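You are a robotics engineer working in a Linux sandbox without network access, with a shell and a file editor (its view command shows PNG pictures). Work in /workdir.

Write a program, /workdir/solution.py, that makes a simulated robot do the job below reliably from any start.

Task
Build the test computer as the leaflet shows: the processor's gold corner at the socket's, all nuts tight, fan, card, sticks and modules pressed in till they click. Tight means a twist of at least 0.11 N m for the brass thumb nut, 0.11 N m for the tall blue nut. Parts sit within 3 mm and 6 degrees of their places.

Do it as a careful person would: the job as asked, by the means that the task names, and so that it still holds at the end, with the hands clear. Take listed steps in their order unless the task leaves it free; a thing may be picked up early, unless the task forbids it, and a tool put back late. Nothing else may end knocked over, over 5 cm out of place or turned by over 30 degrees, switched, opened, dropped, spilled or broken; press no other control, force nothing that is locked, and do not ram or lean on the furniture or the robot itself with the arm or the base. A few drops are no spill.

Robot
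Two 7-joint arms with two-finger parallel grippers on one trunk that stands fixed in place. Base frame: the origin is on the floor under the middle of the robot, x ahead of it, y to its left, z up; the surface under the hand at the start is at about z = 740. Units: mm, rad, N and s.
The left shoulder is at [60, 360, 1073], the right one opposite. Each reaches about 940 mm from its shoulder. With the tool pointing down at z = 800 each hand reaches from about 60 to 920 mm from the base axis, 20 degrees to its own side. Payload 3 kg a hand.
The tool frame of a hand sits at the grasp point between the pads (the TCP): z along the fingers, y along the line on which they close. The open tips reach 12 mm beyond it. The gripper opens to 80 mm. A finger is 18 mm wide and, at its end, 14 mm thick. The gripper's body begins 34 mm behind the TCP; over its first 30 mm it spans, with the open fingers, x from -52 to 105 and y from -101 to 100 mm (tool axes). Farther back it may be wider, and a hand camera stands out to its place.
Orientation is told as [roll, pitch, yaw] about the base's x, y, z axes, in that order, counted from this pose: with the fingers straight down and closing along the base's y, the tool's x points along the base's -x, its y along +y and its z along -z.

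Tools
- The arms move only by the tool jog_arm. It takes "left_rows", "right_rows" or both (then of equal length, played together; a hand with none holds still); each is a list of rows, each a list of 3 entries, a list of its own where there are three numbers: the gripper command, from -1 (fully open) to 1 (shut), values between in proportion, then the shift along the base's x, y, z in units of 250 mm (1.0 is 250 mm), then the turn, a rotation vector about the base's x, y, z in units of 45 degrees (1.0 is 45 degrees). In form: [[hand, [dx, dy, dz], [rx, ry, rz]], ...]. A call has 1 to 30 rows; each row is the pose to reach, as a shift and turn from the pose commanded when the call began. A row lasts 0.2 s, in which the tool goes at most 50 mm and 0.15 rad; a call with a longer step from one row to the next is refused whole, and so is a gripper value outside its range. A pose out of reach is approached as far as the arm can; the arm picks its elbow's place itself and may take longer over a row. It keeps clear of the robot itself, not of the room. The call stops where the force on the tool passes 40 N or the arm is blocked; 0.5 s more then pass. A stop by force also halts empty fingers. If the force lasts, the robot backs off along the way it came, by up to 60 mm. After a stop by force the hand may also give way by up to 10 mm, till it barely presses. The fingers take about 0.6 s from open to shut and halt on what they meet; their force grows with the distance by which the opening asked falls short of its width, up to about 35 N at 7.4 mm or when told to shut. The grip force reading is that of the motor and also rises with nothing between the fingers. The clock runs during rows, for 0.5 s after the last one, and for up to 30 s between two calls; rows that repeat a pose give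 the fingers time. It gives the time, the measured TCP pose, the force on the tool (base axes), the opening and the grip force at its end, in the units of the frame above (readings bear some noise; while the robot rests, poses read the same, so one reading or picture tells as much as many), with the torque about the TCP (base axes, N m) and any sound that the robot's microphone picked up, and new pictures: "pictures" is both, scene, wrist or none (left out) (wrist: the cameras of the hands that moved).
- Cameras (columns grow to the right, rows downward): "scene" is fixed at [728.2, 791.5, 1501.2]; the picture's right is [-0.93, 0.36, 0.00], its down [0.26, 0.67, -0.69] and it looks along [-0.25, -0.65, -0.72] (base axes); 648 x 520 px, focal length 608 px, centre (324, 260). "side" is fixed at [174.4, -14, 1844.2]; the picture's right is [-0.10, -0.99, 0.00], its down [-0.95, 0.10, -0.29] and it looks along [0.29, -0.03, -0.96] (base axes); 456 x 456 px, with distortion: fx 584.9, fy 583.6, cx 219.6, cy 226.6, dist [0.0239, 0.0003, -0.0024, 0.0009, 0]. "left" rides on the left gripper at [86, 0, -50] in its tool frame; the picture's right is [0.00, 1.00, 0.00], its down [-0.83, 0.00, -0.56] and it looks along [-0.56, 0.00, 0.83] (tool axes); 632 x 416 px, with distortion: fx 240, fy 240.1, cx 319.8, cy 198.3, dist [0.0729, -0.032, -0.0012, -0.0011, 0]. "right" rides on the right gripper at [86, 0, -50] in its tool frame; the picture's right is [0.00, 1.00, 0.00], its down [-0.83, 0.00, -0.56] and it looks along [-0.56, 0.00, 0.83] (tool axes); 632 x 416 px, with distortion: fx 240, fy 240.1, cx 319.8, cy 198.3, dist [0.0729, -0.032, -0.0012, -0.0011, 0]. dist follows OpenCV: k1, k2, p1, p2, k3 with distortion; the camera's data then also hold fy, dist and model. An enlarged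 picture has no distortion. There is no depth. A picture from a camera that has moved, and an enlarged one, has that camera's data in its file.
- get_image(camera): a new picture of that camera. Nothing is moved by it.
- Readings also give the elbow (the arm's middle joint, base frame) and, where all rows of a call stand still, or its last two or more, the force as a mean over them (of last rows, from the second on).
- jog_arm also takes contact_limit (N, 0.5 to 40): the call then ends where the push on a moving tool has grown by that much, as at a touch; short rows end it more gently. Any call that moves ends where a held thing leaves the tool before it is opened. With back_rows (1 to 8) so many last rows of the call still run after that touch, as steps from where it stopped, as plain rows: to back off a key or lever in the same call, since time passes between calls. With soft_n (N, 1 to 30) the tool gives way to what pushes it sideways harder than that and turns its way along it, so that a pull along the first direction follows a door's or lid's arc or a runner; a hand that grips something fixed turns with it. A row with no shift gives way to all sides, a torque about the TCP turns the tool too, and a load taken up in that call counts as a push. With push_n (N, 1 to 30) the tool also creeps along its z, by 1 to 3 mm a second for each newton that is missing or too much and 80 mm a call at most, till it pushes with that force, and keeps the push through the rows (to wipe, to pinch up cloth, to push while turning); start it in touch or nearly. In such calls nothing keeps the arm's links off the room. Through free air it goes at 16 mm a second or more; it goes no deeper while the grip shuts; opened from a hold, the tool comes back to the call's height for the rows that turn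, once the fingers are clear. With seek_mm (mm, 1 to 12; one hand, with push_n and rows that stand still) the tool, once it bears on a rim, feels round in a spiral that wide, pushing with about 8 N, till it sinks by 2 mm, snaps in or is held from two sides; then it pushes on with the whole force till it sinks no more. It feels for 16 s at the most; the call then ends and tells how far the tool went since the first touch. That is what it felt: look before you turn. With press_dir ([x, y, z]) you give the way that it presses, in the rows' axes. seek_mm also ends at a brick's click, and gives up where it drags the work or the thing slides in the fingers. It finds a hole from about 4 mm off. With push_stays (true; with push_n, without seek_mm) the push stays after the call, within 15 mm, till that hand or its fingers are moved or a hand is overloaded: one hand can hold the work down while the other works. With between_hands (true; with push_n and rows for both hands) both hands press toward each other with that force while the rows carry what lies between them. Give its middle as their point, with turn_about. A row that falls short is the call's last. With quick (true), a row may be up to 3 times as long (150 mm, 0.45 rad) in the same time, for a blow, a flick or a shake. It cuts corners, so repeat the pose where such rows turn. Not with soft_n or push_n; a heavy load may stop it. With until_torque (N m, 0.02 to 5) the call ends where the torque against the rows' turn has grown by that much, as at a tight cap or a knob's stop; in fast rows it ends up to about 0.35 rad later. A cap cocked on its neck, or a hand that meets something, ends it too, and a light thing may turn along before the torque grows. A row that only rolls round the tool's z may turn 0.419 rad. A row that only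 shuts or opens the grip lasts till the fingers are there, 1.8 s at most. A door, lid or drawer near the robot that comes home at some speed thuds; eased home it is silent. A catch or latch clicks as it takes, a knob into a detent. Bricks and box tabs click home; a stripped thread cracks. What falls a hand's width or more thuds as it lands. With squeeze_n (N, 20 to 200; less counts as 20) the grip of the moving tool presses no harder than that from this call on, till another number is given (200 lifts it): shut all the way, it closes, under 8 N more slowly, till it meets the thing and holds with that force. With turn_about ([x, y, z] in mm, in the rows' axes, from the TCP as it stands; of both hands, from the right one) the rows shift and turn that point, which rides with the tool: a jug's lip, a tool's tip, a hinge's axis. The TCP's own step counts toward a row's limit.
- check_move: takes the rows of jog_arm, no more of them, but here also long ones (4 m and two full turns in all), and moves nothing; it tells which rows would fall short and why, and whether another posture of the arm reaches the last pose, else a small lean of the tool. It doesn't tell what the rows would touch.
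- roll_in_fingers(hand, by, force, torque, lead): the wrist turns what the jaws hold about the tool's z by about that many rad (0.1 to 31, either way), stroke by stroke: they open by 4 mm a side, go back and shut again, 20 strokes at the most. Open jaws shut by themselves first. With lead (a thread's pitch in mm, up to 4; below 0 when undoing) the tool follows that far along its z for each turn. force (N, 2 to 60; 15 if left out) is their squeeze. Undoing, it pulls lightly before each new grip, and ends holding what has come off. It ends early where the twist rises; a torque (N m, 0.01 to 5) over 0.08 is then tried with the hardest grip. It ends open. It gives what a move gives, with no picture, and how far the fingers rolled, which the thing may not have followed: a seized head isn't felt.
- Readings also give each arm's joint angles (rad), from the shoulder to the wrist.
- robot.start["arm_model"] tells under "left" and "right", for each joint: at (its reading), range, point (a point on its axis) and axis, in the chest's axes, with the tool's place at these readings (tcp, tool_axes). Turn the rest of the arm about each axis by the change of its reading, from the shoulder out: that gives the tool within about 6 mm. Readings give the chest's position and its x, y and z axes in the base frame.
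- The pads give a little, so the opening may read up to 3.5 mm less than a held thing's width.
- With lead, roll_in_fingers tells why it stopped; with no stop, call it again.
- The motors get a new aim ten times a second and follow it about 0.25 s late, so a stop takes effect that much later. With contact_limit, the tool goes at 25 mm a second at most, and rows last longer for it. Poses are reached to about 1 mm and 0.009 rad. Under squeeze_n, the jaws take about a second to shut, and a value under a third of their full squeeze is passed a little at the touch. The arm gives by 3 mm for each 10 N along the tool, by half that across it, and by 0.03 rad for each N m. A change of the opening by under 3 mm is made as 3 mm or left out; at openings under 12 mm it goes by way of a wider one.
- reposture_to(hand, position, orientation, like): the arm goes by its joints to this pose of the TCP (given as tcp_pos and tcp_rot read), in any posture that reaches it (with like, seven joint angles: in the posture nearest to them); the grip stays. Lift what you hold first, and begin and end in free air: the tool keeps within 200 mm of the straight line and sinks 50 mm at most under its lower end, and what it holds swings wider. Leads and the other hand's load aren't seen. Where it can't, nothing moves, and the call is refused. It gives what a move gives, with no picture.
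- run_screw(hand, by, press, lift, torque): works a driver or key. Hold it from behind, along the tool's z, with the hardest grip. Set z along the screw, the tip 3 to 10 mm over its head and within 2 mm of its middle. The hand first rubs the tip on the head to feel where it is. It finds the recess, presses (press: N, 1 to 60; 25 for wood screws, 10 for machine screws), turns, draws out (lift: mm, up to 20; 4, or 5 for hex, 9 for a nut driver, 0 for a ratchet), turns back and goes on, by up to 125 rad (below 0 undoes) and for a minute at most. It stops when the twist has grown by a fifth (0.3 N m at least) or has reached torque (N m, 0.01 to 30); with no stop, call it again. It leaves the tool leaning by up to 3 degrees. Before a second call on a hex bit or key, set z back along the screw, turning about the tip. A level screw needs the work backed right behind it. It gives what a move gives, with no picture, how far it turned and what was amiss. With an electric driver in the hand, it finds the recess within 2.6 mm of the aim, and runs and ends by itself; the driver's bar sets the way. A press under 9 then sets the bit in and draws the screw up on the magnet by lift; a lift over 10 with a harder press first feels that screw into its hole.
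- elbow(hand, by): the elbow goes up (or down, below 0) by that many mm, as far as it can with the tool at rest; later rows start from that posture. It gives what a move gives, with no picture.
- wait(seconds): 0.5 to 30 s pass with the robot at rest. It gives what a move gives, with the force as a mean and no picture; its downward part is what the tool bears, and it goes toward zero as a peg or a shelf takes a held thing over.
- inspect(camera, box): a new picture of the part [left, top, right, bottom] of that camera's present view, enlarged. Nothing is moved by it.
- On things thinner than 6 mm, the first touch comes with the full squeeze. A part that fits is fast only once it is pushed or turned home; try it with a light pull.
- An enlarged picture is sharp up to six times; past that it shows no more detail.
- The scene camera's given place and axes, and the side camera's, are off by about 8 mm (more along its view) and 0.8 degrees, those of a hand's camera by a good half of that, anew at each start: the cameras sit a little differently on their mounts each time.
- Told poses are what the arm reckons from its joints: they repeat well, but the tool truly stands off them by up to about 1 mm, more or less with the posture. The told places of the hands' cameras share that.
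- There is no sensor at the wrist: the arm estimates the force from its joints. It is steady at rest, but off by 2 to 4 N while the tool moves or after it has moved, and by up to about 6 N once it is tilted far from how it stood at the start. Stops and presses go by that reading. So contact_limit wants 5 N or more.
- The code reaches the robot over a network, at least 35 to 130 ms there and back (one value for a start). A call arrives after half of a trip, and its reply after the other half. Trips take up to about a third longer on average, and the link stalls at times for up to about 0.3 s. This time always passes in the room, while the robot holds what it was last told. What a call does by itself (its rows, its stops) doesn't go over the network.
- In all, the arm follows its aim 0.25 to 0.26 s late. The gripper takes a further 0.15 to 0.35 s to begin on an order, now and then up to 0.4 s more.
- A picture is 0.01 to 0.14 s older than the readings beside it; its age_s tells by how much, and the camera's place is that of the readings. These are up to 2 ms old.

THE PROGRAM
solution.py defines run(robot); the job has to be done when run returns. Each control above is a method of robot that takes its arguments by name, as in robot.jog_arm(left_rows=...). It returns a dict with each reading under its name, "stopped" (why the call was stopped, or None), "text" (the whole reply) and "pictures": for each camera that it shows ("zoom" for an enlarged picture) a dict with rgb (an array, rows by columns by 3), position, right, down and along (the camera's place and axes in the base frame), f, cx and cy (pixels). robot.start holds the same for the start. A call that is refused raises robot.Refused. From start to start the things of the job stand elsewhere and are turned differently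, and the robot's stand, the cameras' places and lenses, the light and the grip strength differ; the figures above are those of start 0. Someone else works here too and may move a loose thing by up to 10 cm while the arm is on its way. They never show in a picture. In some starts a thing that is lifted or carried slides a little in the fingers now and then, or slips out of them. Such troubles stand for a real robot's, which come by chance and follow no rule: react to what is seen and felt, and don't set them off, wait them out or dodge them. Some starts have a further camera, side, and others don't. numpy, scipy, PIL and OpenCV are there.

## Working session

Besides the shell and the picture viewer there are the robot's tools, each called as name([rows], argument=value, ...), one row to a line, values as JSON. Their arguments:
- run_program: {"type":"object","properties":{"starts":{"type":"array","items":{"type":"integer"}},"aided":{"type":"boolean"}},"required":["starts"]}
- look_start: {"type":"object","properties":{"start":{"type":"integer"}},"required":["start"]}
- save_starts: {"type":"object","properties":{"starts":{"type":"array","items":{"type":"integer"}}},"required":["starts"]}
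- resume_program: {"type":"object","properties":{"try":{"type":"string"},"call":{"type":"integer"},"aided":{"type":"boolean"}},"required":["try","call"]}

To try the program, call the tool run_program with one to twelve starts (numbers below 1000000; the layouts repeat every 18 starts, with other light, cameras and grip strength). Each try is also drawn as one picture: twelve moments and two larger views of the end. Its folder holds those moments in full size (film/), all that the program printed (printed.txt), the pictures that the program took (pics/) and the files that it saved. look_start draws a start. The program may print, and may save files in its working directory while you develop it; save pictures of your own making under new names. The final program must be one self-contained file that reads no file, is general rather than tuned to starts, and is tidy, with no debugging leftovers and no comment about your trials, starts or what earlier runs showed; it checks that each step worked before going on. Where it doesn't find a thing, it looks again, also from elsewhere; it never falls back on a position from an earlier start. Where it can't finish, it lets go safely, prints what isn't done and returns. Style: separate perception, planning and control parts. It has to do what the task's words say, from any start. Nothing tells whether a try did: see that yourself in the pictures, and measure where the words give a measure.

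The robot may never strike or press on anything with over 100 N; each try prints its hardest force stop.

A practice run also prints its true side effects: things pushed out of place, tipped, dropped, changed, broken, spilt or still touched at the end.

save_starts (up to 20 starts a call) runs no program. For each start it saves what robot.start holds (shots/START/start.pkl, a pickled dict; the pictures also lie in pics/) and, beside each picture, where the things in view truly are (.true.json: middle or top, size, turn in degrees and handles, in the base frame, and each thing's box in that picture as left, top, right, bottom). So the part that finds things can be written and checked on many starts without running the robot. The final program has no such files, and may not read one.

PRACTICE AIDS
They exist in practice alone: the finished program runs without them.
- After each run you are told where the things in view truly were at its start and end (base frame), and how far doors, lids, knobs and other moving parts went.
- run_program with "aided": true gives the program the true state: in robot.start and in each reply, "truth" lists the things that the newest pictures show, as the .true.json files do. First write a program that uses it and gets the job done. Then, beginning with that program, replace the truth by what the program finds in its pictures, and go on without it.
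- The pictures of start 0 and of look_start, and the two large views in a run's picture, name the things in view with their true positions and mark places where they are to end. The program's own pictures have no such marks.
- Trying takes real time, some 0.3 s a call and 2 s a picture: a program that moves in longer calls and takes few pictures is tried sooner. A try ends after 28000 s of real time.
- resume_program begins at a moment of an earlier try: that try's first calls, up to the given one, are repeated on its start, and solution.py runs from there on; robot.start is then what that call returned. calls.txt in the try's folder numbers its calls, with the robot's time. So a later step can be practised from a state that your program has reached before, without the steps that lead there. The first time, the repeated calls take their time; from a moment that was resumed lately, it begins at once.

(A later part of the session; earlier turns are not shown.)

```bash
cd /workdir; cat src/00_head.py src/10_geom.py src/20_robot.py src/22_parts.py
```

```text
"""Builds the test computer of the leaflet with two arms and their hand cameras.

The file has these parts, each using only the ones before it:
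geometry, the shapes of things, perception, planning, control and the job's steps.
Lengths are in mm and angles in degrees unless a name says otherwise.
"""
import copy
import functools
import itertools
from collections import namedtuple

import cv2
import numpy as np
from scipy.spatial.transform import Rotation


class Trouble(Exception):
    """A step did not work and cannot be mended where it was noticed."""


class BuildMoved(Trouble):
    """The frame, with all that is on it, is not where it was last seen."""


# ---------------------------------------------------------------------------
# Geometry
# ---------------------------------------------------------------------------

UP = np.array([0.0, 0.0, 1.0])
DOWNWARD = np.diag([-1.0, 1.0, -1.0, 1.0])


def shift(x=0.0, y=0.0, z=0.0):
    pose = np.eye(4)
    pose[:3, 3] = x, y, z
    return pose


def turn(x=0.0, y=0.0, z=0.0):
    """The pose of a rotation vector."""
    pose = np.eye(4)
    pose[:3, :3] = Rotation.from_rotvec([x, y, z], degrees=True).as_matrix()
    return pose


def inverse(pose):
    back = np.eye(4)
    back[:3, :3] = pose[:3, :3].T
    back[:3, 3] = -pose[:3, :3].T @ pose[:3, 3]
    return back


def carry(pose, points):
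    return np.asarray(points, float) @ pose[:3, :3].T + pose[:3, 3]


def placed(pose, position):
    """The same orientation at another position."""
    moved = pose.copy()
    moved[:3, 3] = position
    return moved


def at_height(pose, height):
    return placed(pose, (*pose[:2, 3], height))


def turn_between(start, end):
    """The rotation vector, in the outer axes, that takes one orientation to the other."""
    return Rotation.from_matrix(end[:3, :3] @ start[:3, :3].T).as_rotvec(degrees=True)


def length(vector):
    return float(np.linalg.norm(vector))


def unit(vectors):
    vectors = np.asarray(vectors, float)
    return vectors / np.maximum(np.linalg.norm(vectors, axis=-1, keepdims=True), 1e-9)


def wrap(angle, period=360.0):
    return (angle + period / 2) % period - period / 2


def heading(vector):
    return float(np.degrees(np.arctan2(vector[1], vector[0])))


def angle_between(first, second):
    return float(np.degrees(np.arccos(np.clip(unit(first) @ unit(second), -1, 1))))


def aligning(start, end):
    """The least rotation that takes one direction to the other."""
    return turn(*unit(np.cross(start, end)) * angle_between(start, end))


class Solid:
    """A convex prism. Without height it is a mark on a surface.

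    tint names its colour; show tells which edges a camera may rely on:
    'all', 'outline', 'top' or 'none'.
    """

    def __init__(self, outline, low, high, tint=None, show='all', at=None):
        outline = np.array(outline, float)
        at = np.eye(4) if at is None else at
        ahead = np.roll(outline, -1, 0)
        if np.sum(outline[:, 0] * ahead[:, 1] - outline[:, 1] * ahead[:, 0]) < 0:
            outline = outline[::-1]
        count = len(outline)
        along = unit(np.roll(outline, -1, 0) - outline)
        normals = np.vstack([np.c_[along[:, 1], -along[:, 0], np.zeros(count)], UP, -UP])
        top = carry(at, np.c_[outline, np.full(count, high)])
        bottom = carry(at, np.c_[outline, np.full(count, low)])
        self.tint, self.show, self.flat = tint, show, high <= low
        self.corners = np.vstack([top, bottom])
        self.middle = self.corners.mean(0)
        self.radius = np.linalg.norm(self.corners - self.middle, axis=1).max()
        self.normals = normals @ at[:3, :3].T
        self.levels = np.sum(self.normals * np.vstack([top, top[0], bottom[0]]), 1)
        side = np.arange(count)
        self.starts = np.vstack([top, bottom, bottom])
        self.ends = np.vstack([np.roll(top, -1, 0), np.roll(bottom, -1, 0), top])
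        self.faces = np.c_[np.r_[side, side, side],
                           np.r_[np.full(count, count), np.full(count, count + 1), np.roll(side, 1)]]
        self.group = np.repeat([0, 1, 2], count)
        self.smooth = (self.group == 2) & (count > 12)

    def moved(self, pose):
        other = copy.copy(self)
        other.corners, other.middle, other.starts, other.ends = (
            carry(pose, points) for points in (self.corners, self.middle, self.starts, self.ends))
        other.normals = self.normals @ pose[:3, :3].T
        other.levels = self.levels + other.normals @ pose[:3, 3]
        return other

    def distance(self, points):
        """A lower bound of each point's distance, negative inside."""
        return (points @ self.normals.T - self.levels).max(-1)

    def skin(self, gap=3.0):
        """Points on the edges, and more sparsely all over the faces."""
        points = [np.linspace(start, end, int(length(end - start) / gap) + 2)
                  for start, end in zip(self.starts, self.ends)]
        top, bottom = np.split(self.corners, 2)
        reach = np.arange(-self.radius, self.radius, 2.5 * gap)
        across = unit(top[1] - top[0])
        grid = np.array(list(itertools.product(reach, reach))) @ [across, np.cross(self.normals[-2], across)]
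        grid = grid[self.distance(self.middle + grid) < 0]
        rim = np.vstack(points[:len(top)]) - top.mean(0)
        points += [ring.mean(0) + grid for ring in (top, bottom)]
        points += [middle + rim[::2] for middle in
                   np.linspace(top.mean(0), bottom.mean(0), int(length(top[0] - bottom[0]) / (2.5 * gap)) + 2)]
        points = np.vstack(points)
        return points[np.unique(np.round(points / (0.6 * gap)), axis=0, return_index=True)[1]]

    def hides(self, eye, points, margin):
        """Which points the solid, grown by margin, hides from the eye."""
        room = self.levels + margin - self.normals @ eye
        rate = (points - eye) @ self.normals.T
        with np.errstate(divide='ignore', invalid='ignore'):
            crossing = room / rate
        enter = np.where(rate < 0, crossing, 0.0).max(1)
        leave = np.where(rate >= 0, crossing, 1.0).min(1)
        return enter < np.minimum(leave, 1.0)

    def edges_from(self, eye):
        """The edges to be seen from the eye: starts, ends and which are on the outline."""
        facing = self.normals @ eye > self.levels
        first, second = facing[self.faces].T
        if self.flat:
            keep = (self.group == 0) & second
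            return self.starts[keep], self.ends[keep], np.ones(keep.sum(), bool)
        outline = first != second
        keep = {'all': outline | (first & second & ~self.smooth), 'outline': outline,
                'top': (self.group == 0) & second}[self.show]
        return self.starts[keep], self.ends[keep], outline[keep]


def moved(solids, pose):
    return [solid.moved(pose) for solid in solids]


def box(xs, ys, zs, tint=None, show='all', at=None):
    outline = [(xs[0], ys[0]), (xs[1], ys[0]), (xs[1], ys[1]), (xs[0], ys[1])]
    return Solid(outline, zs[0], zs[1], tint, show, at)


def block(x, y, long, wide, zs, tint=None, show='all'):
    return box((x - long / 2, x + long / 2), (y - wide / 2, y + wide / 2), zs, tint, show)


def rod(x, y, diameter, zs, tint=None, show='all', at=None):
    angles = np.linspace(0, 2 * np.pi, 32, endpoint=False)
    outline = np.c_[np.cos(angles), np.sin(angles)] * diameter / 2 * 1.003 + (x, y)
    return Solid(outline, zs[0], zs[1], tint, show, at)


class Seam:
    """A lone straight edge that a camera may rely on."""

    flat, show, tint = True, 'all', None

    def __init__(self, start, end):
        self.starts, self.ends = np.array([start], float), np.array([end], float)
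        self.middle = (self.starts[0] + self.ends[0]) / 2
        self.radius = length(self.ends[0] - self.middle)

    def edges_from(self, eye):
        return self.starts, self.ends, np.array([False])


# ---------------------------------------------------------------------------
# Shapes: the hand
# ---------------------------------------------------------------------------

TABLE = 740.0
OPEN = 80.0
FINGER_TIP = 12.0
CAMERA_MOUNT = shift(86, 0, -50) @ turn(y=-34.25) @ turn(z=90)
# Outlines in (y, z) become prisms along x in this frame.
ALONG_X = np.array([[0, 0, 1, 0], [1, 0, 0, 0], [0, 1, 0, 0], [0, 0, 0, 1.0]])
# Outlines in (z, x) become prisms along y in this frame.
ALONG_Y = np.array([[0, 1, 0, 0], [0, 0, 1, 0], [1, 0, 0, 0], [0, 0, 0, 1.0]])

# Crisp edges of one finger, with y counted outward from its pad's face.
FINGER_SEAMS = [((7, 1.5, 11), (7, 12.5, 11)), ((9, 9.42, -4.6), (9, 9.42, 6.4)),
                ((9, 14.32, -4.6), (9, 14.32, 6.4)), ((-9, 0.7, -5.54), (-9, 7, -5.54)),
                ((8, 8.02, -6.19), (-8, 8.02, -6.19)), ((9.04, 15.64, -6.15), (9.93, 21.72, -16.65)),
                ((-8.83, 7.97, -6.15), (-9.9, 15.19, -18.65)), ((-9, 0.12, -5.1), (-9, 0.12, 0.4))]
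PAD_OUTLINE = [(-6, -9), (7.5, -9), (11, -7), (12, -4), (12, 4), (11, 7), (7.5, 9), (-6, 9)]
SHANK_OUTLINE = [(8, -6), (15.6, -6), (27, -25), (27, -35), (14, -35)]
HAND_BODY = [box((-22, 22), (-102, 102), (-100, -34)), box((-53, -20), (-20, 20), (-90, -42)),
             box((68, 110), (-18, 18), (-82, -38)), box((20, 75), (-8, 8), (-100, -60)),
             rod(0, 0, 110, (-210, -95))]


def finger_seams(width):
    return [Seam(*[(x, side * (y + width / 2), z) for x, y, z in seam]) for seam in FINGER_SEAMS for side in (-1, 1)]


def finger_solids(width):
    solids = []
    for side in (-1, 1):
        solids.append(Solid(PAD_OUTLINE, *sorted((side * width / 2, side * (width / 2 + 14.3))), at=ALONG_Y))
        solids.append(Solid([(side * (y + width / 2), z) for y, z in SHANK_OUTLINE], -10.5, 10.5, at=ALONG_X))
    return solids


def tool_pose(position, yaw=0.0, pitch=0.0):
    """The tool pointing down, turned by yaw; a pitch brings its camera's view nearer to straight down."""
    return shift(*position) @ turn(z=yaw) @ turn(y=pitch) @ DOWNWARD


# ---------------------------------------------------------------------------
# Shapes: the parts and the bench
#
# Each part is drawn as it sits in the finished computer: x away from the frame's
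# label, z up, the origin in the middle of its underside.
# ---------------------------------------------------------------------------

def chamfered(long, wide, corner):
    x, y = long / 2, wide / 2
    return [(corner - x, -y), (x - corner, -y), (x, corner - y), (x, y - corner),
            (x - corner, y), (corner - x, y), (-x, y - corner), (-x, corner - y)]


class Pinch:
    """A way to take a part: the spot between the pads, the part's width there and the axis on
    which they close. The TCP may stay short of the spot by up to slack."""

    def __init__(self, spot, width, axis, slack):
        self.spot, self.width, self.slack = np.array(spot, float), width, slack
        self.axis = np.eye(3)['xyz'.index(axis)]


class Kind:
    """What is known of a sort of part.

    tints are the colours that give it away, turns the yaws at which it looks and fits the same
    (ANY_TURN for a round one) and lies the other ways in which it may come to rest. A part that is
    pressed in has a crown: where shut fingers can push it, and with which yaw.
    """

    def __init__(self, name, count, solids, tints, pinches=(), turns=(0,), lies=(), crown=None):
        self.name, self.count, self.solids, self.tints = name, count, solids, tints
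        self.pinches, self.turns, self.round, self.crown = pinches, turns, turns is ANY_TURN, crown
        self.bodies = [solid for solid in solids if not solid.flat]
        self.corners = np.vstack([solid.corners for solid in self.bodies])
        self.middle = (self.corners.min(0) + self.corners.max(0)) / 2
        self.radius = np.linalg.norm(self.corners - self.middle, axis=1).max()
        self.skin = np.vstack([solid.skin() for solid in self.bodies])
        self.rests = [np.eye(4)] + [self.resting(pose @ shift(*-self.middle)) for pose in lies]

    def resting(self, pose):
        """The pose, lowered or raised till the part rests on the level of the origin."""
        return shift(z=-carry(pose, self.corners)[:, 2].min()) @ pose


ANY_TURN = tuple(range(0, 360, 15))
CORNER_STUDS = [(x, y) for x in (76, -76) for y in (96, -96)]
RAIL_TOP, FRAME_STUD_TOP, SPACER_HEIGHT = 28.0, 53.5, 14.0
BOARD_TOP, SOCKET_FLOOR, SLOT_FLOOR, BOARD_STUD_TOP = 1.6, 5.6, 3.5, 31.4
SOCKET = (0, -18)
SINK_STUDS = [(0, 32), (0, -68)]
STICK_SLOTS = [(46, -18), (-46, -18)]
CARD_SLOT, RED_SLOT, PURPLE_SLOT, YELLOW_SLOT = (0.3, 74), (70, 46), (-70, 30), (-70, -44)
PROCESSOR_TOP, SINK_EAR_TOP, SINK_TOP = 5.0, 7.5, 25.8

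FRAME = Kind('frame', 1, [
    *[block(x, 0, 19.4, 240, (8, 27.6), 'dark', 'outline') for x in (-76, 76)],
    *[block(0, y, 132.6, 19.4, (8, 27.6), 'dark', 'outline') for y in (-59.7, 59.7)],
    *[block(x, y, 11.4, 15.9, (RAIL_TOP, RAIL_TOP), 'light') for x, y in CORNER_STUDS],
    *[rod(x, y, 5, (RAIL_TOP, FRAME_STUD_TOP), None, 'outline') for x, y in CORNER_STUDS],
    *[rod(x, y, 18, (0, 8), None, 'none') for x, y in CORNER_STUDS],
    box((14, 22), (-22, 22), (86.3, 86.3), 'orange', 'none', turn(y=-90)),
], ['dark'], turns=(0, 180))

BOARD = Kind('mainboard', 1, [
    block(0, 0, 170, 212, (0.2, BOARD_TOP), 'light', 'outline'),
    block(74.5, -18, 20.4, 75.5, (BOARD_TOP, 28.3)),
    *[rod(x, y, size, (BOARD_TOP, BOARD_TOP), tint) for x, y in CORNER_STUDS
      for size, tint in ((10.9, 'gold'), (6.1, None))],
    *[block(*slot, 6.9, 139, (BOARD_TOP, 8.6), 'dark', 'outline') for slot in STICK_SLOTS],
    block(*CARD_SLOT, 61.6, 8, (BOARD_TOP, 11.5), 'dark', 'outline'),
    block(*PURPLE_SLOT, 6.9, 25.5, (BOARD_TOP, 8.6), 'dark', 'outline'),
    block(*YELLOW_SLOT, 15.4, 56.2, (BOARD_TOP, 12.6), 'dark', 'outline'),
    block(*RED_SLOT, 10.5, 18.2, (BOARD_TOP, 11.5), None, 'outline'),
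    block(*SOCKET, 46, 46, (BOARD_TOP, SOCKET_FLOOR), 'dark', 'outline'),
    block(*SOCKET, 32.1, 32.1, (SOCKET_FLOOR, SOCKET_FLOOR), 'gold'),
    Solid([(-17.5, 14.6), (-32.3, 14.6), (-32.3, -0.2)], BOARD_TOP, BOARD_TOP, 'gold'),
    block(-19.9, 94, 29.9, 13.9, (BOARD_TOP, 6.4)), rod(30, 94, 19.4, (BOARD_TOP, 4.4), None, 'outline'),
    block(0, -90, 70, 20, (BOARD_TOP, 10), None, 'none'),
    *[rod(x, y, 10, (BOARD_TOP, 13.1), None, 'none') for x, y in SINK_STUDS],
    *[rod(x, y, 5, (13.1, BOARD_STUD_TOP), None, 'none') for x, y in SINK_STUDS],
], ['light'], [Pinch((74.5, -10, 25), 20.4, 'x', 4)])

SPACER = Kind('spacer', 4, [
    rod(0, 0, 14, (0, SPACER_HEIGHT), 'orange', 'outline'), rod(0, 0, 5.9, (SPACER_HEIGHT, SPACER_HEIGHT)),
], ['orange'], [Pinch((0, 0, 10), 14, 'y', 8)], ANY_TURN, [turn(y=90), turn(y=-90)])

BRASS_NUT = Kind('brass nut', 4, [
    rod(0, 0, 13.4, (0, 3.7), 'gold', 'outline'), rod(0, 0, 18.5, (3.7, 14.8), 'gold', 'outline'),
    rod(0, 0, 5.6, (14.8, 14.8)), rod(0, 0, 5.6, (0, 0), at=turn(x=180)),
], ['gold'], [Pinch((0, 0, 12), 18.5, 'y', 8)], ANY_TURN, [turn(y=90), turn(y=180)])

BLUE_NUT = Kind('blue nut', 2, [
    rod(0, 0, 13, (0, 20), 'blue', 'outline'), rod(0, 0, 18.6, (20, 31), 'blue', 'outline'),
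    rod(0, 0, 5.6, (31, 31)), rod(0, 0, 5.6, (0, 0), at=turn(x=180)),
], ['blue'], [Pinch((0, 0, 26), 18.6, 'y', 8)], ANY_TURN, [turn(y=81.5), turn(y=180)])

PROCESSOR = Kind('processor', 1, [
    Solid([(-19.9, -19.9), (19.9, -19.9), (19.9, 19.9), (-14, 19.9), (-19.9, 14)], 0, 1.6, 'green', 'outline'),
    Solid(chamfered(33, 33, 1.7), 1.6, 4.6, 'grey', 'outline'),
    Solid([(-14.6, 14.6), (-14.6, 2.9), (-2.9, 14.6)], PROCESSOR_TOP, PROCESSOR_TOP, 'gold'),
], ['green', 'grey'], [Pinch((0, 0, 11), 40, axis, 2) for axis in 'yx'])

SINK = Kind('heat sink', 1, [
    block(0, 0, 56.2, 58.2, (3.5, SINK_TOP), 'grey', 'outline'), block(0, 0, 18.1, 118.2, (3.5, SINK_EAR_TOP), 'grey'),
    block(0, 0, 34, 34, (0, 3.5), None, 'none'),
    *[rod(0, y, 6.1, (SINK_EAR_TOP, SINK_EAR_TOP)) for y in (-50, 50)],
    *[block(x * a, y * b, c, d, (SINK_TOP, 29.3), 'dark', 'outline') for x in (-1, 1) for y in (-1, 1)
      for a, b, c, d in ((26.7, 22.7, 2.3, 10.3), (22.7, 26.7, 10.3, 2.3))],
], ['grey'], [Pinch((0, 0, 22), 56.2, 'x', 6), Pinch((0, 0, 24), 58.2, 'y', 6)], (0, 180))

FAN = Kind('fan', 1, [
    Solid(chamfered(50, 50, 3.2), 0, 14.9, 'grey'), rod(0, 0, 46.8, (14.9, 14.9)),
    rod(0, 0, 15.4, (14.9, 14.9), 'blue', 'none'),
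    *[rod(x, y, 4.7, (14.9, 14.9)) for x in (-20, 20) for y in (-20, 20)],
], ['grey', 'blue'], [Pinch((0, 0, 15), 50, axis, 4) for axis in 'xy'], (0, 90, 180, 270),
    crown=((0, 0, 14.9), 0))

STICK = Kind('memory stick', 2, [
    Solid([(-63.7, 4.9), (63.7, 4.9), (63.7, 30.6), (-63.7, 30.6)], -3.3, 3.3, 'blue', 'outline', ALONG_X),
    Solid([(10.5, 30.6), (63.5, 30.6), (60.2, 34), (14.4, 34)], -3.3, 3.3, 'blue', 'outline', ALONG_X),
    Solid([(-25.3, 30.6), (-63.5, 30.6), (-60.2, 34), (-29.1, 34)], -3.3, 3.3, 'blue', 'outline', ALONG_X),
    block(0, 0, 1.3, 133.4, (0, 16), None, 'none'),
], ['blue'], [Pinch((0, y, 28), 6.6, 'x', 6) for y in (0, 46, -46)], lies=[turn(y=90), turn(y=-90)],
    crown=((0, -6, 30.6), 0))

CARD = Kind('network card', 1, [
    box((-46.1, 46.1), (-0.8, 0.8), (9, 62.2), 'green', 'outline'),
    box((-16, 16), (-7, 7), (26.3, 58.6), 'grey', 'outline'),
    box((26.5, 45.4), (-6, -0.8), (21, 36)), box((-28.2, 28.2), (-0.8, 0.8), (0, 9), None, 'none'),
], ['green'], [Pinch((0, 0, 50), 14, 'y', 6)], lies=[turn(x=90), turn(x=-90)], crown=((0, 0, 62.2), 90))

RED = Kind('red module', 1, [
    Solid(chamfered(8.6, 17.7, 1.6), 10, 41.2, 'red', 'outline'), block(0, 0, 4.5, 12.2, (0, 10), None, 'none'),
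], ['red'], [Pinch((0, 0, 35), 17.8, 'y', 8)], (0, 180), [turn(y=90)], crown=((0, 0, 41.2), 0))

PURPLE = Kind('purple module', 1, [
    Solid(chamfered(7.8, 21.8, 0.6), 6, 45.5, 'purple', 'outline'), block(0, 0, 1.6, 20.2, (0, 6), None, 'none'),
], ['purple'], [Pinch((0, 0, 39), 21.8, 'y', 8)], (0, 180), [turn(y=90)], crown=((0, 0, 45.5), 0))

YELLOW = Kind('yellow module', 1, [
    block(0, 0, 13, 52, (13.5, 37.5), 'gold', 'outline'),
    block(0, 0, 9.7, 51, (0, 9.9), 'grey', 'outline'), block(0, 0, 13, 52, (9.9, 13.5), 'grey', 'outline'),
    box((20.5, 30.5), (-4.8, 4.8), (6.5, 6.5), 'dark', 'none', turn(y=-90)),
], ['gold'], [Pinch((0, 0, 28), 52, 'y', 12)], lies=[turn(y=90), turn(y=-90)], crown=((0, 0, 37.5), 0))

KINDS = [BOARD, FRAME, STICK, CARD, YELLOW, FAN, SINK, PROCESSOR, RED, PURPLE, BLUE_NUT, BRASS_NUT, SPACER]
TOPPLING = [STICK, CARD, RED, PURPLE, YELLOW]


class Place:
    """Where a part belongs, in the frame's axes.

    Coming down, the part meets its stud or slot at entry above that, and it is surely
    on or in it at inside. There it is left to slide, or it is pressed or screwed home.
    """

    def __init__(self, kind, spot, height, entry, inside, fixing=None):
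        self.kind, self.pose = kind, shift(*spot, height)
        self.entry, self.inside, self.fixing = entry, inside, fixing


BOARD_LEVEL = RAIL_TOP + SPACER_HEIGHT + 0.2
SINK_LEVEL = BOARD_LEVEL + SOCKET_FLOOR + PROCESSOR_TOP
SLOT_LEVEL = BOARD_LEVEL + SLOT_FLOOR
FRAME_PLACE = Place(FRAME, (0, 0), 0, 0, 0)
BOARD_PLACE = Place(BOARD, (0, 0), BOARD_LEVEL, FRAME_STUD_TOP - BOARD_LEVEL, 6)

# The leaflet's steps; within one step the order is free.
STEPS = [
    [Place(SPACER, stud, RAIL_TOP, FRAME_STUD_TOP - RAIL_TOP, 12) for stud in CORNER_STUDS],
    [BOARD_PLACE],
    [Place(BRASS_NUT, stud, BOARD_LEVEL + BOARD_TOP, 9.7, 7.3, 'screw') for stud in CORNER_STUDS],
    [Place(PROCESSOR, SOCKET, BOARD_LEVEL + SOCKET_FLOOR, 4, 3.5)],
    [Place(SINK, SOCKET, SINK_LEVEL, 17.3, 5)],
    [Place(BLUE_NUT, stud, SINK_LEVEL + SINK_EAR_TOP, 13.3, 11, 'screw') for stud in SINK_STUDS],
    [Place(FAN, SOCKET, SINK_LEVEL + SINK_TOP, 5, 3, 'press')],
    [Place(STICK, slot, SLOT_LEVEL, 5.1, 3.3, 'press') for slot in STICK_SLOTS],
    [Place(CARD, CARD_SLOT, SLOT_LEVEL, 8, 5, 'press')],
    [Place(RED, RED_SLOT, SLOT_LEVEL, 8, 5, 'press')],
    [Place(PURPLE, PURPLE_SLOT, SLOT_LEVEL, 5.1, 3.3, 'press')],
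    [Place(YELLOW, YELLOW_SLOT, SLOT_LEVEL, 9.1, 6.5, 'press')],
]

# The bench and what is fixed on it, about the middle of the parts tray.
TRAY_TOP = 5.0
TRAY = Kind('tray', 1, [block(0, 0, 199, 249, (0, TRAY_TOP), 'tan', 'outline')], ['tan'], turns=(0, 180))
BENCH_X, BENCH_Y = (-235, 305), (-300, 850)
PEDESTAL = block(-61.7, 84.5, 30, 30, (TRAY_TOP, 14))
HOLDERS = [block(40.3, -40.3, 10, 141, (TRAY_TOP, 15)), block(82.3, -40.3, 10, 141, (TRAY_TOP, 15)),
           block(40.5, 92.3, 64, 9, (TRAY_TOP, 16)), block(-12.1, 4.6, 12, 28, (TRAY_TOP, 16)),
           block(-67.9, -95.4, 9, 17, (TRAY_TOP, 14)), block(-12.3, -73.5, 15, 56, (TRAY_TOP, 15))]
BOARD_REST = [block(-4.5, 555, 121, 150, (0, 4)), block(-4.5, 495, 121, 16, (4, 16)), block(-4.5, 615, 121, 16, (4, 16))]
LEAFLET = Solid([(0, 107), (0, 305), (335, 305)], 64, 491, at=ALONG_Y)
WALLS = [box((BENCH_X[1], 900), (-900, 1500), (-300, 1500)), box((-900, 900), (-900, BENCH_Y[0]), (-300, 1500))]
NEXT_BENCH = [box((-300, 900), (BENCH_Y[1] + 15, 1500), (0, 70)), box((-300, 900), (BENCH_Y[1] + 190, 1500), (0, 400))]
```

```bash
cd /workdir; cat src/30_view.py src/32_camera.py src/34_find.py
```

```text
# ---------------------------------------------------------------------------
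# Perception: pictures and the fitting of shapes to their edges
# ---------------------------------------------------------------------------

# Hue, its tolerance and the least saturation of each colour that things have.
HUES = {'teal': (184, 16, 0.22), 'orange': (22, 11, 0.45), 'gold': (59, 26, 0.48),
        'red': (1, 10, 0.4), 'blue': (219, 16, 0.3), 'purple': (270, 24, 0.24),
        'green': (128, 34, 0.25), 'tan': (38, 12, 0.2)}


def ramp(values, start, end):
    return np.clip((values - start) / (end - start), 0, 1)


class View:
    """A picture without distortion, taken from a known place."""

    def __init__(self, picture, camera, balance=(1.0, 1.0, 1.0), blockers=()):
        self.rgb = picture['rgb'].astype(np.float32) * np.float32(balance)
        self.focal = picture['f']
        self.centre = np.array([picture['cx'], picture['cy']]) - 0.5
        self.camera = camera
        self.eye = camera[:3, 3]
        self.blockers = list(blockers)
        self._tints = {}

    def behind(self, blockers):
        """The same view with more things in its way."""
        other = copy.copy(self)
        other.blockers = self.blockers + list(blockers)
        return other

    def project(self, points):
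        local = (np.asarray(points, float) - self.eye) @ self.camera[:3, :3]
        depth = np.maximum(local[..., 2:], 1.0)
        return local[..., :2] / depth * self.focal + self.centre

    def inside(self, pixels, border=0.0):
        size = np.array(self.rgb.shape[1::-1]) - 1
        return np.all((pixels >= border) & (pixels <= size - border), -1)

    def on_level(self, pixels, height):
        """Where the rays of these pixels meet a level plane."""
        flat = (np.asarray(pixels, float) - self.centre) / self.focal
        rays = np.concatenate([flat, np.ones_like(flat[..., :1])], -1) @ self.camera[:3, :3].T
        return self.eye + rays * (height - self.eye[2]) / np.minimum(rays[..., 2:], -1e-3)

    def hidden(self, points, margin=0.5):
        """Which points lie behind the things that stand in this view's way."""
        covered = np.zeros(len(points), bool)
        for solids, pose in self.blockers:
            back = inverse(pose)
            eye, local = carry(back, self.eye), carry(back, points)
            ways = unit(local - eye)
            for solid in solids:
                toward = solid.middle - eye
                near = (ways @ toward) ** 2 > toward @ toward - (solid.radius + 2 * margin) ** 2
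                if near.any() and not solid.flat and solid.distance(eye) > margin:
                    covered[near] |= solid.hides(eye, local[near], margin)
        return covered

    def tint(self, name):
        """How well each pixel has the named colour, from 0 to 1."""
        if name not in self._tints:
            if 'hsv' not in self._tints:
                self._tints['hsv'] = cv2.split(cv2.cvtColor(cv2.GaussianBlur(self.rgb, (0, 0), 0.7),
                                                            cv2.COLOR_RGB2HSV))
            hue, saturation, value = self._tints['hsv']
            if name in HUES:
                middle, tolerance, least = HUES[name]
                fit = (ramp(np.abs(wrap(hue - middle)), tolerance + 4, tolerance - 4)
                       * ramp(saturation, least - 0.07, least + 0.07) * ramp(value, 14, 30))
            elif name == 'dark':
                fit = ramp(value, 130, 20) * (1 - self.tint('teal') * ramp(value, 30, 55))
            elif name == 'light':
                fit = ramp(value, 40, 190) * ramp(saturation, 0.45, 0.2)
            else:
                fit = ramp(saturation * value / (value + 20), 0.27, 0.13)
            self._tints[name] = fit.astype(np.float32)
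        return self._tints[name]


def read(image, pixels):
    pixels = pixels.astype(np.float32)
    return cv2.remap(image, pixels[..., 0], pixels[..., 1], cv2.INTER_LINEAR, borderMode=cv2.BORDER_REPLICATE)


def edge_points(solids, pose, view, most=500):
    """Points on a shape's visible edges: place, outward way in the picture, tint and solid.

    An edge with the shape's own colour on both sides is left out.
    """
    eye = carry(inverse(pose), view.eye)
    shown = [(index, solid, *solid.edges_from(eye)) for index, solid in enumerate(solids) if solid.show != 'none']
    starts, ends, outline = (np.concatenate([entry[k] for entry in shown]) for k in (2, 3, 4))
    owner = np.concatenate([np.full(len(entry[2]), entry[0]) for entry in shown])
    first, last = view.project(carry(pose, starts)), view.project(carry(pose, ends))
    reach = np.r_[0, np.cumsum(np.minimum(np.linalg.norm(last - first, axis=1), 800))]
    step = max(2.5, reach[-1] / (1.6 * most))
    marks = np.arange(step / 2, reach[-1], step)
    edge = np.searchsorted(reach, marks) - 1
    share = (marks - reach[edge]) / (reach[edge + 1] - reach[edge])
    points = starts[edge] + (ends - starts)[edge] * share[:, None]
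    world = carry(pose, points)
    pixels = view.project(world)
    keep = view.inside(pixels, 3) & ~view.hidden(world)
    for solid in solids:
        if not solid.flat:
            keep &= ~solid.hides(eye, points, -0.04)
    edge, points, pixels = edge[keep], points[keep], pixels[keep]
    normals = unit((last - first)[edge] @ [[0, 1], [-1, 0]])
    middles = view.project(carry(pose, [solid.middle for solid in solids]))[owner[edge]]
    normals *= np.where(np.sum(normals * (pixels - middles), 1) < 0, -1, 1)[:, None]
    tints = np.array([solid.tint or '' for solid in solids])[owner[edge]]
    tints = np.where(outline[edge], tints, '')
    beside = points + 0.6 * normals @ (pose[:3, :3].T @ view.camera[:3, :2]).T
    keep = np.ones(len(points), bool)
    for solid in solids:
        own = tints == solid.tint
        if own.any() and not solid.flat:
            keep[own] &= ~solid.hides(eye, 2 * beside[own] - eye, 0.0)
    return points[keep], normals[keep], tints[keep], owner[edge][keep]


class Evidence:
    """The picture's edge strength along the normals of a shape's edge points."""

    def __init__(self, solids, pose, view, reach, most):
        self.view = view
        self.points, self.normals, tints, self.owner = edge_points(solids, pose, view, most)
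        self.pixels = view.project(carry(pose, self.points))
        self.scale = view.focal / max(length(carry(pose, self.points.mean(0)) - view.eye), 1.0) if len(tints) else 1.0
        self.step = max(0.75, reach * self.scale / 22)
        self.offsets = np.arange(-24, 25) * self.step
        self.strength = np.zeros((len(tints), len(self.offsets)), np.float32)
        if not len(tints):
            return
        lines = self.pixels[:, None] + self.normals[:, None] * self.offsets[:, None]
        across = self.normals[:, None, ::-1] * [1, -1] * 1.2 * self.step
        image = cv2.GaussianBlur(view.rgb, (0, 0), 0.75 * self.step + 0.2)
        colours = (read(image, lines) + read(image, lines + across) + read(image, lines - across)) / 3
        self.slope = np.linalg.norm(np.gradient(colours, axis=1), axis=2) * view.inside(lines)
        contrast = self.slope / np.sqrt(colours.mean(2) + 15)
        self.strength = contrast ** 2 / (contrast ** 2 + 0.45 ** 2)
        gap = self.normals[:, None] * max(2.5, 1.5 * self.step)
        for name in set(tints) - {''}:
            own = tints == name
            change = read(view.tint(name), (lines - gap)[own]) - read(view.tint(name), (lines + gap)[own])
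            self.strength[own] *= ramp(change, -0.02, 0.3)
        self.strength[tints == ''] *= 0.6
        self.best = np.where(tints == '', 0.6, 1.0)

    def moved(self, pose):
        """How far each point has gone along its normal at this pose, in pixels."""
        return np.sum((self.view.project(carry(pose, self.points)) - self.pixels) * self.normals, 1)

    def rates(self, pose, basis):
        """Pixels of travel along the normals for each unit of each free motion."""
        here = self.moved(pose)
        return np.stack([(self.moved(nudged(pose, way * 0.01)) - here) / 0.01 for way in basis], 1)

    def nearest(self, pose, width):
        """For each point the way to the likeliest edge near it, and that edge's strength."""
        slope, rows = self.slope, np.arange(len(self.points))
        peak = np.zeros_like(slope, bool)
        peak[:, 1:-1] = (slope[:, 1:-1] >= slope[:, :-2]) & (slope[:, 1:-1] > slope[:, 2:])
        away = self.offsets - self.moved(pose)[:, None]
        merit = peak * self.strength * slope ** 0.3 * np.exp(-0.5 * (away / width) ** 2)
        index = np.clip(merit.argmax(1), 1, len(self.offsets) - 2)
        before, at, after = (slope[rows, index + k] for k in (-1, 0, 1))
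        fine = np.clip(0.5 * (before - after) / np.minimum(before - 2 * at + after, -1e-6), -0.5, 0.5)
        return away[rows, index] + fine * self.step, self.strength[rows, index] * peak[rows, index]


def nudged(pose, motion):
    """The pose after a small shift and turn in its own axes."""
    return pose @ shift(*motion[:3]) @ turn(*motion[3:])


def search_pose(proofs, pose, basis):
    """The mix of free motions that brings most edge points onto edges."""
    random = np.random.default_rng(1)
    rates = np.vstack([proof.rates(pose, basis) / proof.step for proof in proofs]).astype(np.float32)
    strength = np.vstack([proof.strength for proof in proofs])
    rows = np.arange(len(rates)) * strength.shape[1]
    seeds = np.zeros((1, len(basis)))
    for spread, blur, count in ((0.55, 1.6, 1500), (0.16, 1.1, 700), (0.05, 0.7, 400)):
        table = cv2.GaussianBlur(strength, (9, 1), blur)
        table[:, [0, -1]] = 0
        trials = seeds[random.integers(len(seeds), size=count)] + random.normal(0, spread, (count, len(basis)))
        trials = np.vstack([seeds, trials]).astype(np.float32)
        columns = np.clip(trials @ rates.T + 24.5, 0, 48).astype(np.int32)
        scores = table.ravel()[columns + rows].mean(1) - 0.004 * np.sum(trials ** 2, 1)
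        seeds = trials[np.argsort(-scores)[:8]]
    return nudged(pose, seeds[0] @ basis)


def settle_pose(proofs, pose, basis, widths):
    """Robust least squares onto the nearest edges; also gives the share of edges that were met."""
    rates = np.vstack([proof.rates(pose, basis) / proof.step for proof in proofs])
    total = np.zeros(len(basis))
    for width in widths:
        found = [proof.nearest(pose, width * proof.step) for proof in proofs]
        error = np.concatenate([way / proof.step for (way, _), proof in zip(found, proofs)])
        strength = np.concatenate([merit for _, merit in found])
        weight = strength / (1 + (error / width) ** 2) ** 2
        stiffness = rates.T @ (rates * weight[:, None]) + 25 * np.eye(len(basis))
        change = np.linalg.solve(stiffness, rates.T @ (weight * error) - 25 * total)
        total += change
        pose = nudged(pose, change @ basis)
    met = strength * np.exp(-0.5 * (error / 2.0) ** 2)
    return pose, float(met.sum() / sum(proof.best.sum() for proof in proofs))


def fit_shape(sights, pose, doubt, rounds=3, most=500):
    """Fit a shape to pictures, from a guess.

    sights pairs each view with the solids that it shows; doubt gives how far the guess may be
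    off along and about the shape's own axes (0 holds it). Gives the pose and a score up to 1.
    """
    basis = np.diag(np.array(doubt, float))[np.array(doubt) > 0]
    size = max(length(solid.middle) + solid.radius for solid in sights[0][1] if solid.show != 'none')
    reach = 1.2 * max(doubt[:3]) + np.radians(max(doubt[3:])) * size * 0.8
    score = 0.0
    for stage in range(rounds):
        shrink = 0.3 ** stage
        proofs = [Evidence(solids, pose, view, reach * shrink, most) for view, solids in sights]
        proofs = [proof for proof in proofs if len(proof.points) > 5]
        if not proofs:
            return pose, 0.0
        if stage == 0 or (stage == 1 and max(proof.step for proof in proofs) > 0.9):
            pose = search_pose(proofs, pose, basis * shrink)
        pose, score = settle_pose(proofs, pose, basis, (2.0, 1.5, 1.2, 1.0, 1.0))
    return pose, score


def fit_camera(sights):
    """The camera's pose on the hand and its white balance, from views of the grey fingers."""
    pose, _ = fit_shape(sights, np.eye(4), (10, 7, 10, 0, 0, 0), rounds=2)
    pose, score = fit_shape(sights, pose, (1.5, 1.5, 1.5, 1, 1, 1))
    pose, score = fit_shape(sights, pose, (1, 1, 1, 1, 1, 1), rounds=2)
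    greys = []
    for view, seams in sights:
        spots = [seam.middle + (0, 2.4 * np.sign(seam.middle[1]), 0) for seam in seams[2:4]]
        pixels = view.project(carry(pose, spots))
        greys += list(read(cv2.blur(view.rgb, (7, 7)), pixels[None])[0][view.inside(pixels, 5)])
    grey = np.mean(greys, 0) if greys else np.ones(3)
    return inverse(pose) @ CAMERA_MOUNT, grey.mean() / grey, score


# ---------------------------------------------------------------------------
# Perception: finding parts by their colours and shapes
# ---------------------------------------------------------------------------

# Merits: enough for a closer look, to confirm a known part, and to count a thin or a stout part as found.
WORTH_A_LOOK, STILL_THERE, THIN_FOUND, FOUND = 0.25, 0.36, 0.42, 0.52


def level_frame(kind, pose):
    """Level axes at a part's middle."""
    return shift(*carry(pose, kind.middle))


def refit(views, solids, pose, frame, doubt, **options):
    """fit_shape with the doubt given along and about the axes of another frame."""
    local = moved(solids, inverse(frame) @ pose)
    fitted, score = fit_shape([(view, local) for view in views], frame, doubt, **options)
    return fitted @ inverse(frame) @ pose, score


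def paint(image, pixels, value):
    hull = cv2.convexHull(np.round(np.clip(pixels, -4000, 4000) * 16).astype(np.int32))
    cv2.fillConvexPoly(image, hull, value, shift=4)


def cover(view, solids, grow=0.0):
    """The pixels that these solids take up, grown by some pixels."""
    mask = np.zeros(view.rgb.shape[:2], np.uint8)
    for solid in solids:
        points = np.linspace(solid.starts, solid.ends, 2 if solid.radius < 60 else 12).reshape(-1, 3)
        points = points[(points - view.eye) @ view.camera[:3, 2] > 5]
        if len(points) > 2:
            paint(mask, view.project(points), 1)
    size = 2 * int(round(grow)) + 1
    return cv2.dilate(mask, cv2.getStructuringElement(cv2.MORPH_ELLIPSE, (size, size))) > 0


class Patch:
    """The part of a view about a place, scaled down, for matching a kind's colours in many poses."""

    def __init__(self, view, kind, place, reach, usable):
        self.view, self.kind = view, kind
        native = view.focal / max((place - view.eye) @ view.camera[:3, 2], 20.0)
        self.zoom = min(2.0, np.clip(kind.radius * 0.9, 18, 50) / (kind.radius * native))
        slant = length(place - view.eye) * native / view.focal
        self.inner = int(native * self.zoom * kind.radius * slant) + 6
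        self.margin = int(np.ceil(native * self.zoom * reach))
        self.middle = view.project(place)
        steps = np.arange(-self.inner - self.margin, self.inner + self.margin + 1) / self.zoom
        grid = np.stack(np.meshgrid(steps, steps), -1) + self.middle
        self.usable = read(usable.astype(np.float32), grid) * view.inside(grid)
        self.tints = {tint: read(cv2.GaussianBlur(view.tint(tint), (0, 0), 0.4 / self.zoom), grid) * self.usable
                      for tint in {solid.tint for solid in kind.solids} - {None}}

    def labels(self, pose):
        """A picture of which solid shows where, counted from 1."""
        image = np.zeros((2 * self.inner + 1,) * 2, np.uint8)
        eye = carry(inverse(pose), self.view.eye)
        corners = [carry(pose, solid.corners) for solid in self.kind.solids]
        order = np.argsort([points[:, 2].max() + 99 * solid.flat for points, solid in zip(corners, self.kind.solids)],
                           kind='stable')
        for index in order:
            solid = self.kind.solids[index]
            if not solid.flat or (solid.normals[-2] @ eye > solid.levels[-2] and not any(
                    body.hides(eye, solid.middle[None], -0.1)[0] for body in self.kind.bodies[:3])):
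                paint(image, (self.view.project(corners[index]) - self.middle) * self.zoom + self.inner, int(index) + 1)
        return image

    def match(self, pose):
        """The best agreement of the colours near this pose, up to 1, and the pose shifted to there."""
        labels = self.labels(pose)
        shown = np.array([None, *[solid.tint or 'any' for solid in self.kind.solids]])
        total, weights = 0.0, 1e-6
        for tint, image in self.tints.items():
            own = (shown == tint)[labels]
            ring = (cv2.dilate(own.astype(np.uint8), np.ones((7, 7))) > 0) & ~own & ~(shown == 'any')[labels]
            if own.sum() > 3 and ring.any():
                weight = np.sqrt(own.sum()) * (1.0 if tint in HUES else 0.6)
                pattern = (own / own.sum() - ring / ring.sum()).astype(np.float32)
                total = total + weight * cv2.matchTemplate(image, pattern, cv2.TM_CCORR)
                weights += weight
        _, best, _, spot = cv2.minMaxLoc(np.atleast_2d(total / weights))
        middle = carry(pose, self.kind.middle)
        pixel = self.view.project(middle) + (np.array(spot) - self.margin) / self.zoom
        return best, shift(*self.view.on_level(pixel, middle[2]) - middle) @ pose


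def colour_score(view, kind, pose):
    patch = Patch(view, kind, carry(pose, kind.middle), 0, np.ones(view.rgb.shape[:2]))
    return patch.match(pose)[0]


def blobs(view, kind, usable):
    """The middles of those patches of a kind's colours that are large enough, the largest first."""
    found = []
    for tint in kind.tints:
        mask = (view.tint(tint) > 0.5) & usable
        _, _, stats, middles = cv2.connectedComponentsWithStats(mask.astype(np.uint8))
        size = max(solid.radius for solid in kind.solids if solid.tint == tint)
        for area, middle in zip(stats[1:, cv2.CC_STAT_AREA], middles[1:]):
            scale = view.focal / ((view.on_level(middle, TABLE + 10) - view.eye) @ view.camera[:3, 2])
            if area > max(12, min(0.3 * size ** 2, 6 * size) * scale ** 2):
                found.append((area, middle, np.sqrt(area) / scale))
    return [entry[1:] for entry in sorted(found, key=lambda entry: -entry[0])[:kind.count + 5]]


def guesses(view, kind, pixel, spread, usable, support):
    """The scores and poses that best match a patch of colour; support gives the height to rest on."""
    ground = view.on_level(pixel, TABLE + 10)
    for _ in range(2):
        level = support(ground, kind)
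        ground = view.on_level(pixel, level + min(kind.middle[2], 15))
    patch = Patch(view, kind, ground, 0.5 * max(kind.radius, spread) + 4, usable)
    trials = []
    for index, rest in enumerate(kind.rests):
        period = 360 // len(kind.turns) if abs(rest[2, 2]) > 0.9 else 360
        step = 6 if kind.radius > 45 else 12
        for yaw in [0] if period < 90 else np.arange(-period / 2, period / 2, step):
            place = view.on_level(pixel, level + carry(rest, kind.middle)[2])
            score, pose = patch.match(shift(*place[:2], level) @ turn(z=yaw) @ rest)
            trials.append((score, index, yaw, period, pose))
    best = []
    for trial in sorted(trials, key=lambda trial: -trial[0]):
        rivals = [other for other in best if other[1] == trial[1]]
        if len(rivals) < 3 and all(abs(wrap(trial[2] - other[2], trial[3])) > 30 for other in rivals):
            best.append(trial)
    return [(trial[0], trial[4]) for trial in best[:5] if trial[0] > best[0][0] - 0.15]


def loose_doubt(kind, pose, shifts, turns, tilts=0.0):
    """How unsure a pose is in level axes; a round part that stands has no yaw to find."""
    standing = kind.round and abs(pose[2, 2]) > 0.9
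    return shifts, shifts, 0.7 * tilts, tilts, tilts, 0 if standing else turns


def judge(view, kind, pose, doubt):
    """A part's merit by edges and colours, up to 1, and its pose fitted from a guess."""
    pose, score = refit([view], kind.solids, pose, level_frame(kind, pose), doubt, most=350)
    return (score + colour_score(view, kind, pose)) / 2, pose


def identify(view, kind, pixel, usable, support):
    """The merit and pose of the part of this kind that best explains what lies at a pixel."""
    found = []
    for _, pose in guesses(view, kind, pixel, 0, usable, support):
        tilts = 7 if kind is BOARD else 0
        merit, pose = judge(view, kind, pose, loose_doubt(kind, pose, 2 + kind.radius / 18, 5, tilts))
        if tilts:
            merit, pose = judge(view, kind, pose, loose_doubt(kind, pose, 3, 1.5, 3))
        found.append((merit + 0.03 * (pose[2, 2] > 0.9), pose))
    return max(found, key=lambda entry: entry[0])


def surroundings(kind, pose, margin):
    """Points that frame a part with a margin."""
    return (carry(pose, kind.corners)[:, None] + margin * np.vstack([np.eye(3), -np.eye(3)])).reshape(-1, 3)


def search(view, closer, kind, usable, support, ground=True):
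    """Yields the merit and pose of each patch that could be a part of this kind.

    closer gives an enlarged view about some points and usable the pixels of a view that may count;
    ground marks the pixels where a patch may lie.
    """
    for pixel, spread in blobs(view, kind, usable(view) & ground):
        score, pose = guesses(view, kind, pixel, spread, usable(view), support)[0]
        if score > WORTH_A_LOOK and view.inside(view.project(carry(pose, kind.skin)), 2).mean() > 0.97:
            close = closer(surroundings(kind, pose, 10 + 0.2 * kind.radius))
            yield identify(close, kind, close.project(carry(pose, kind.middle)), usable(close), support)
```

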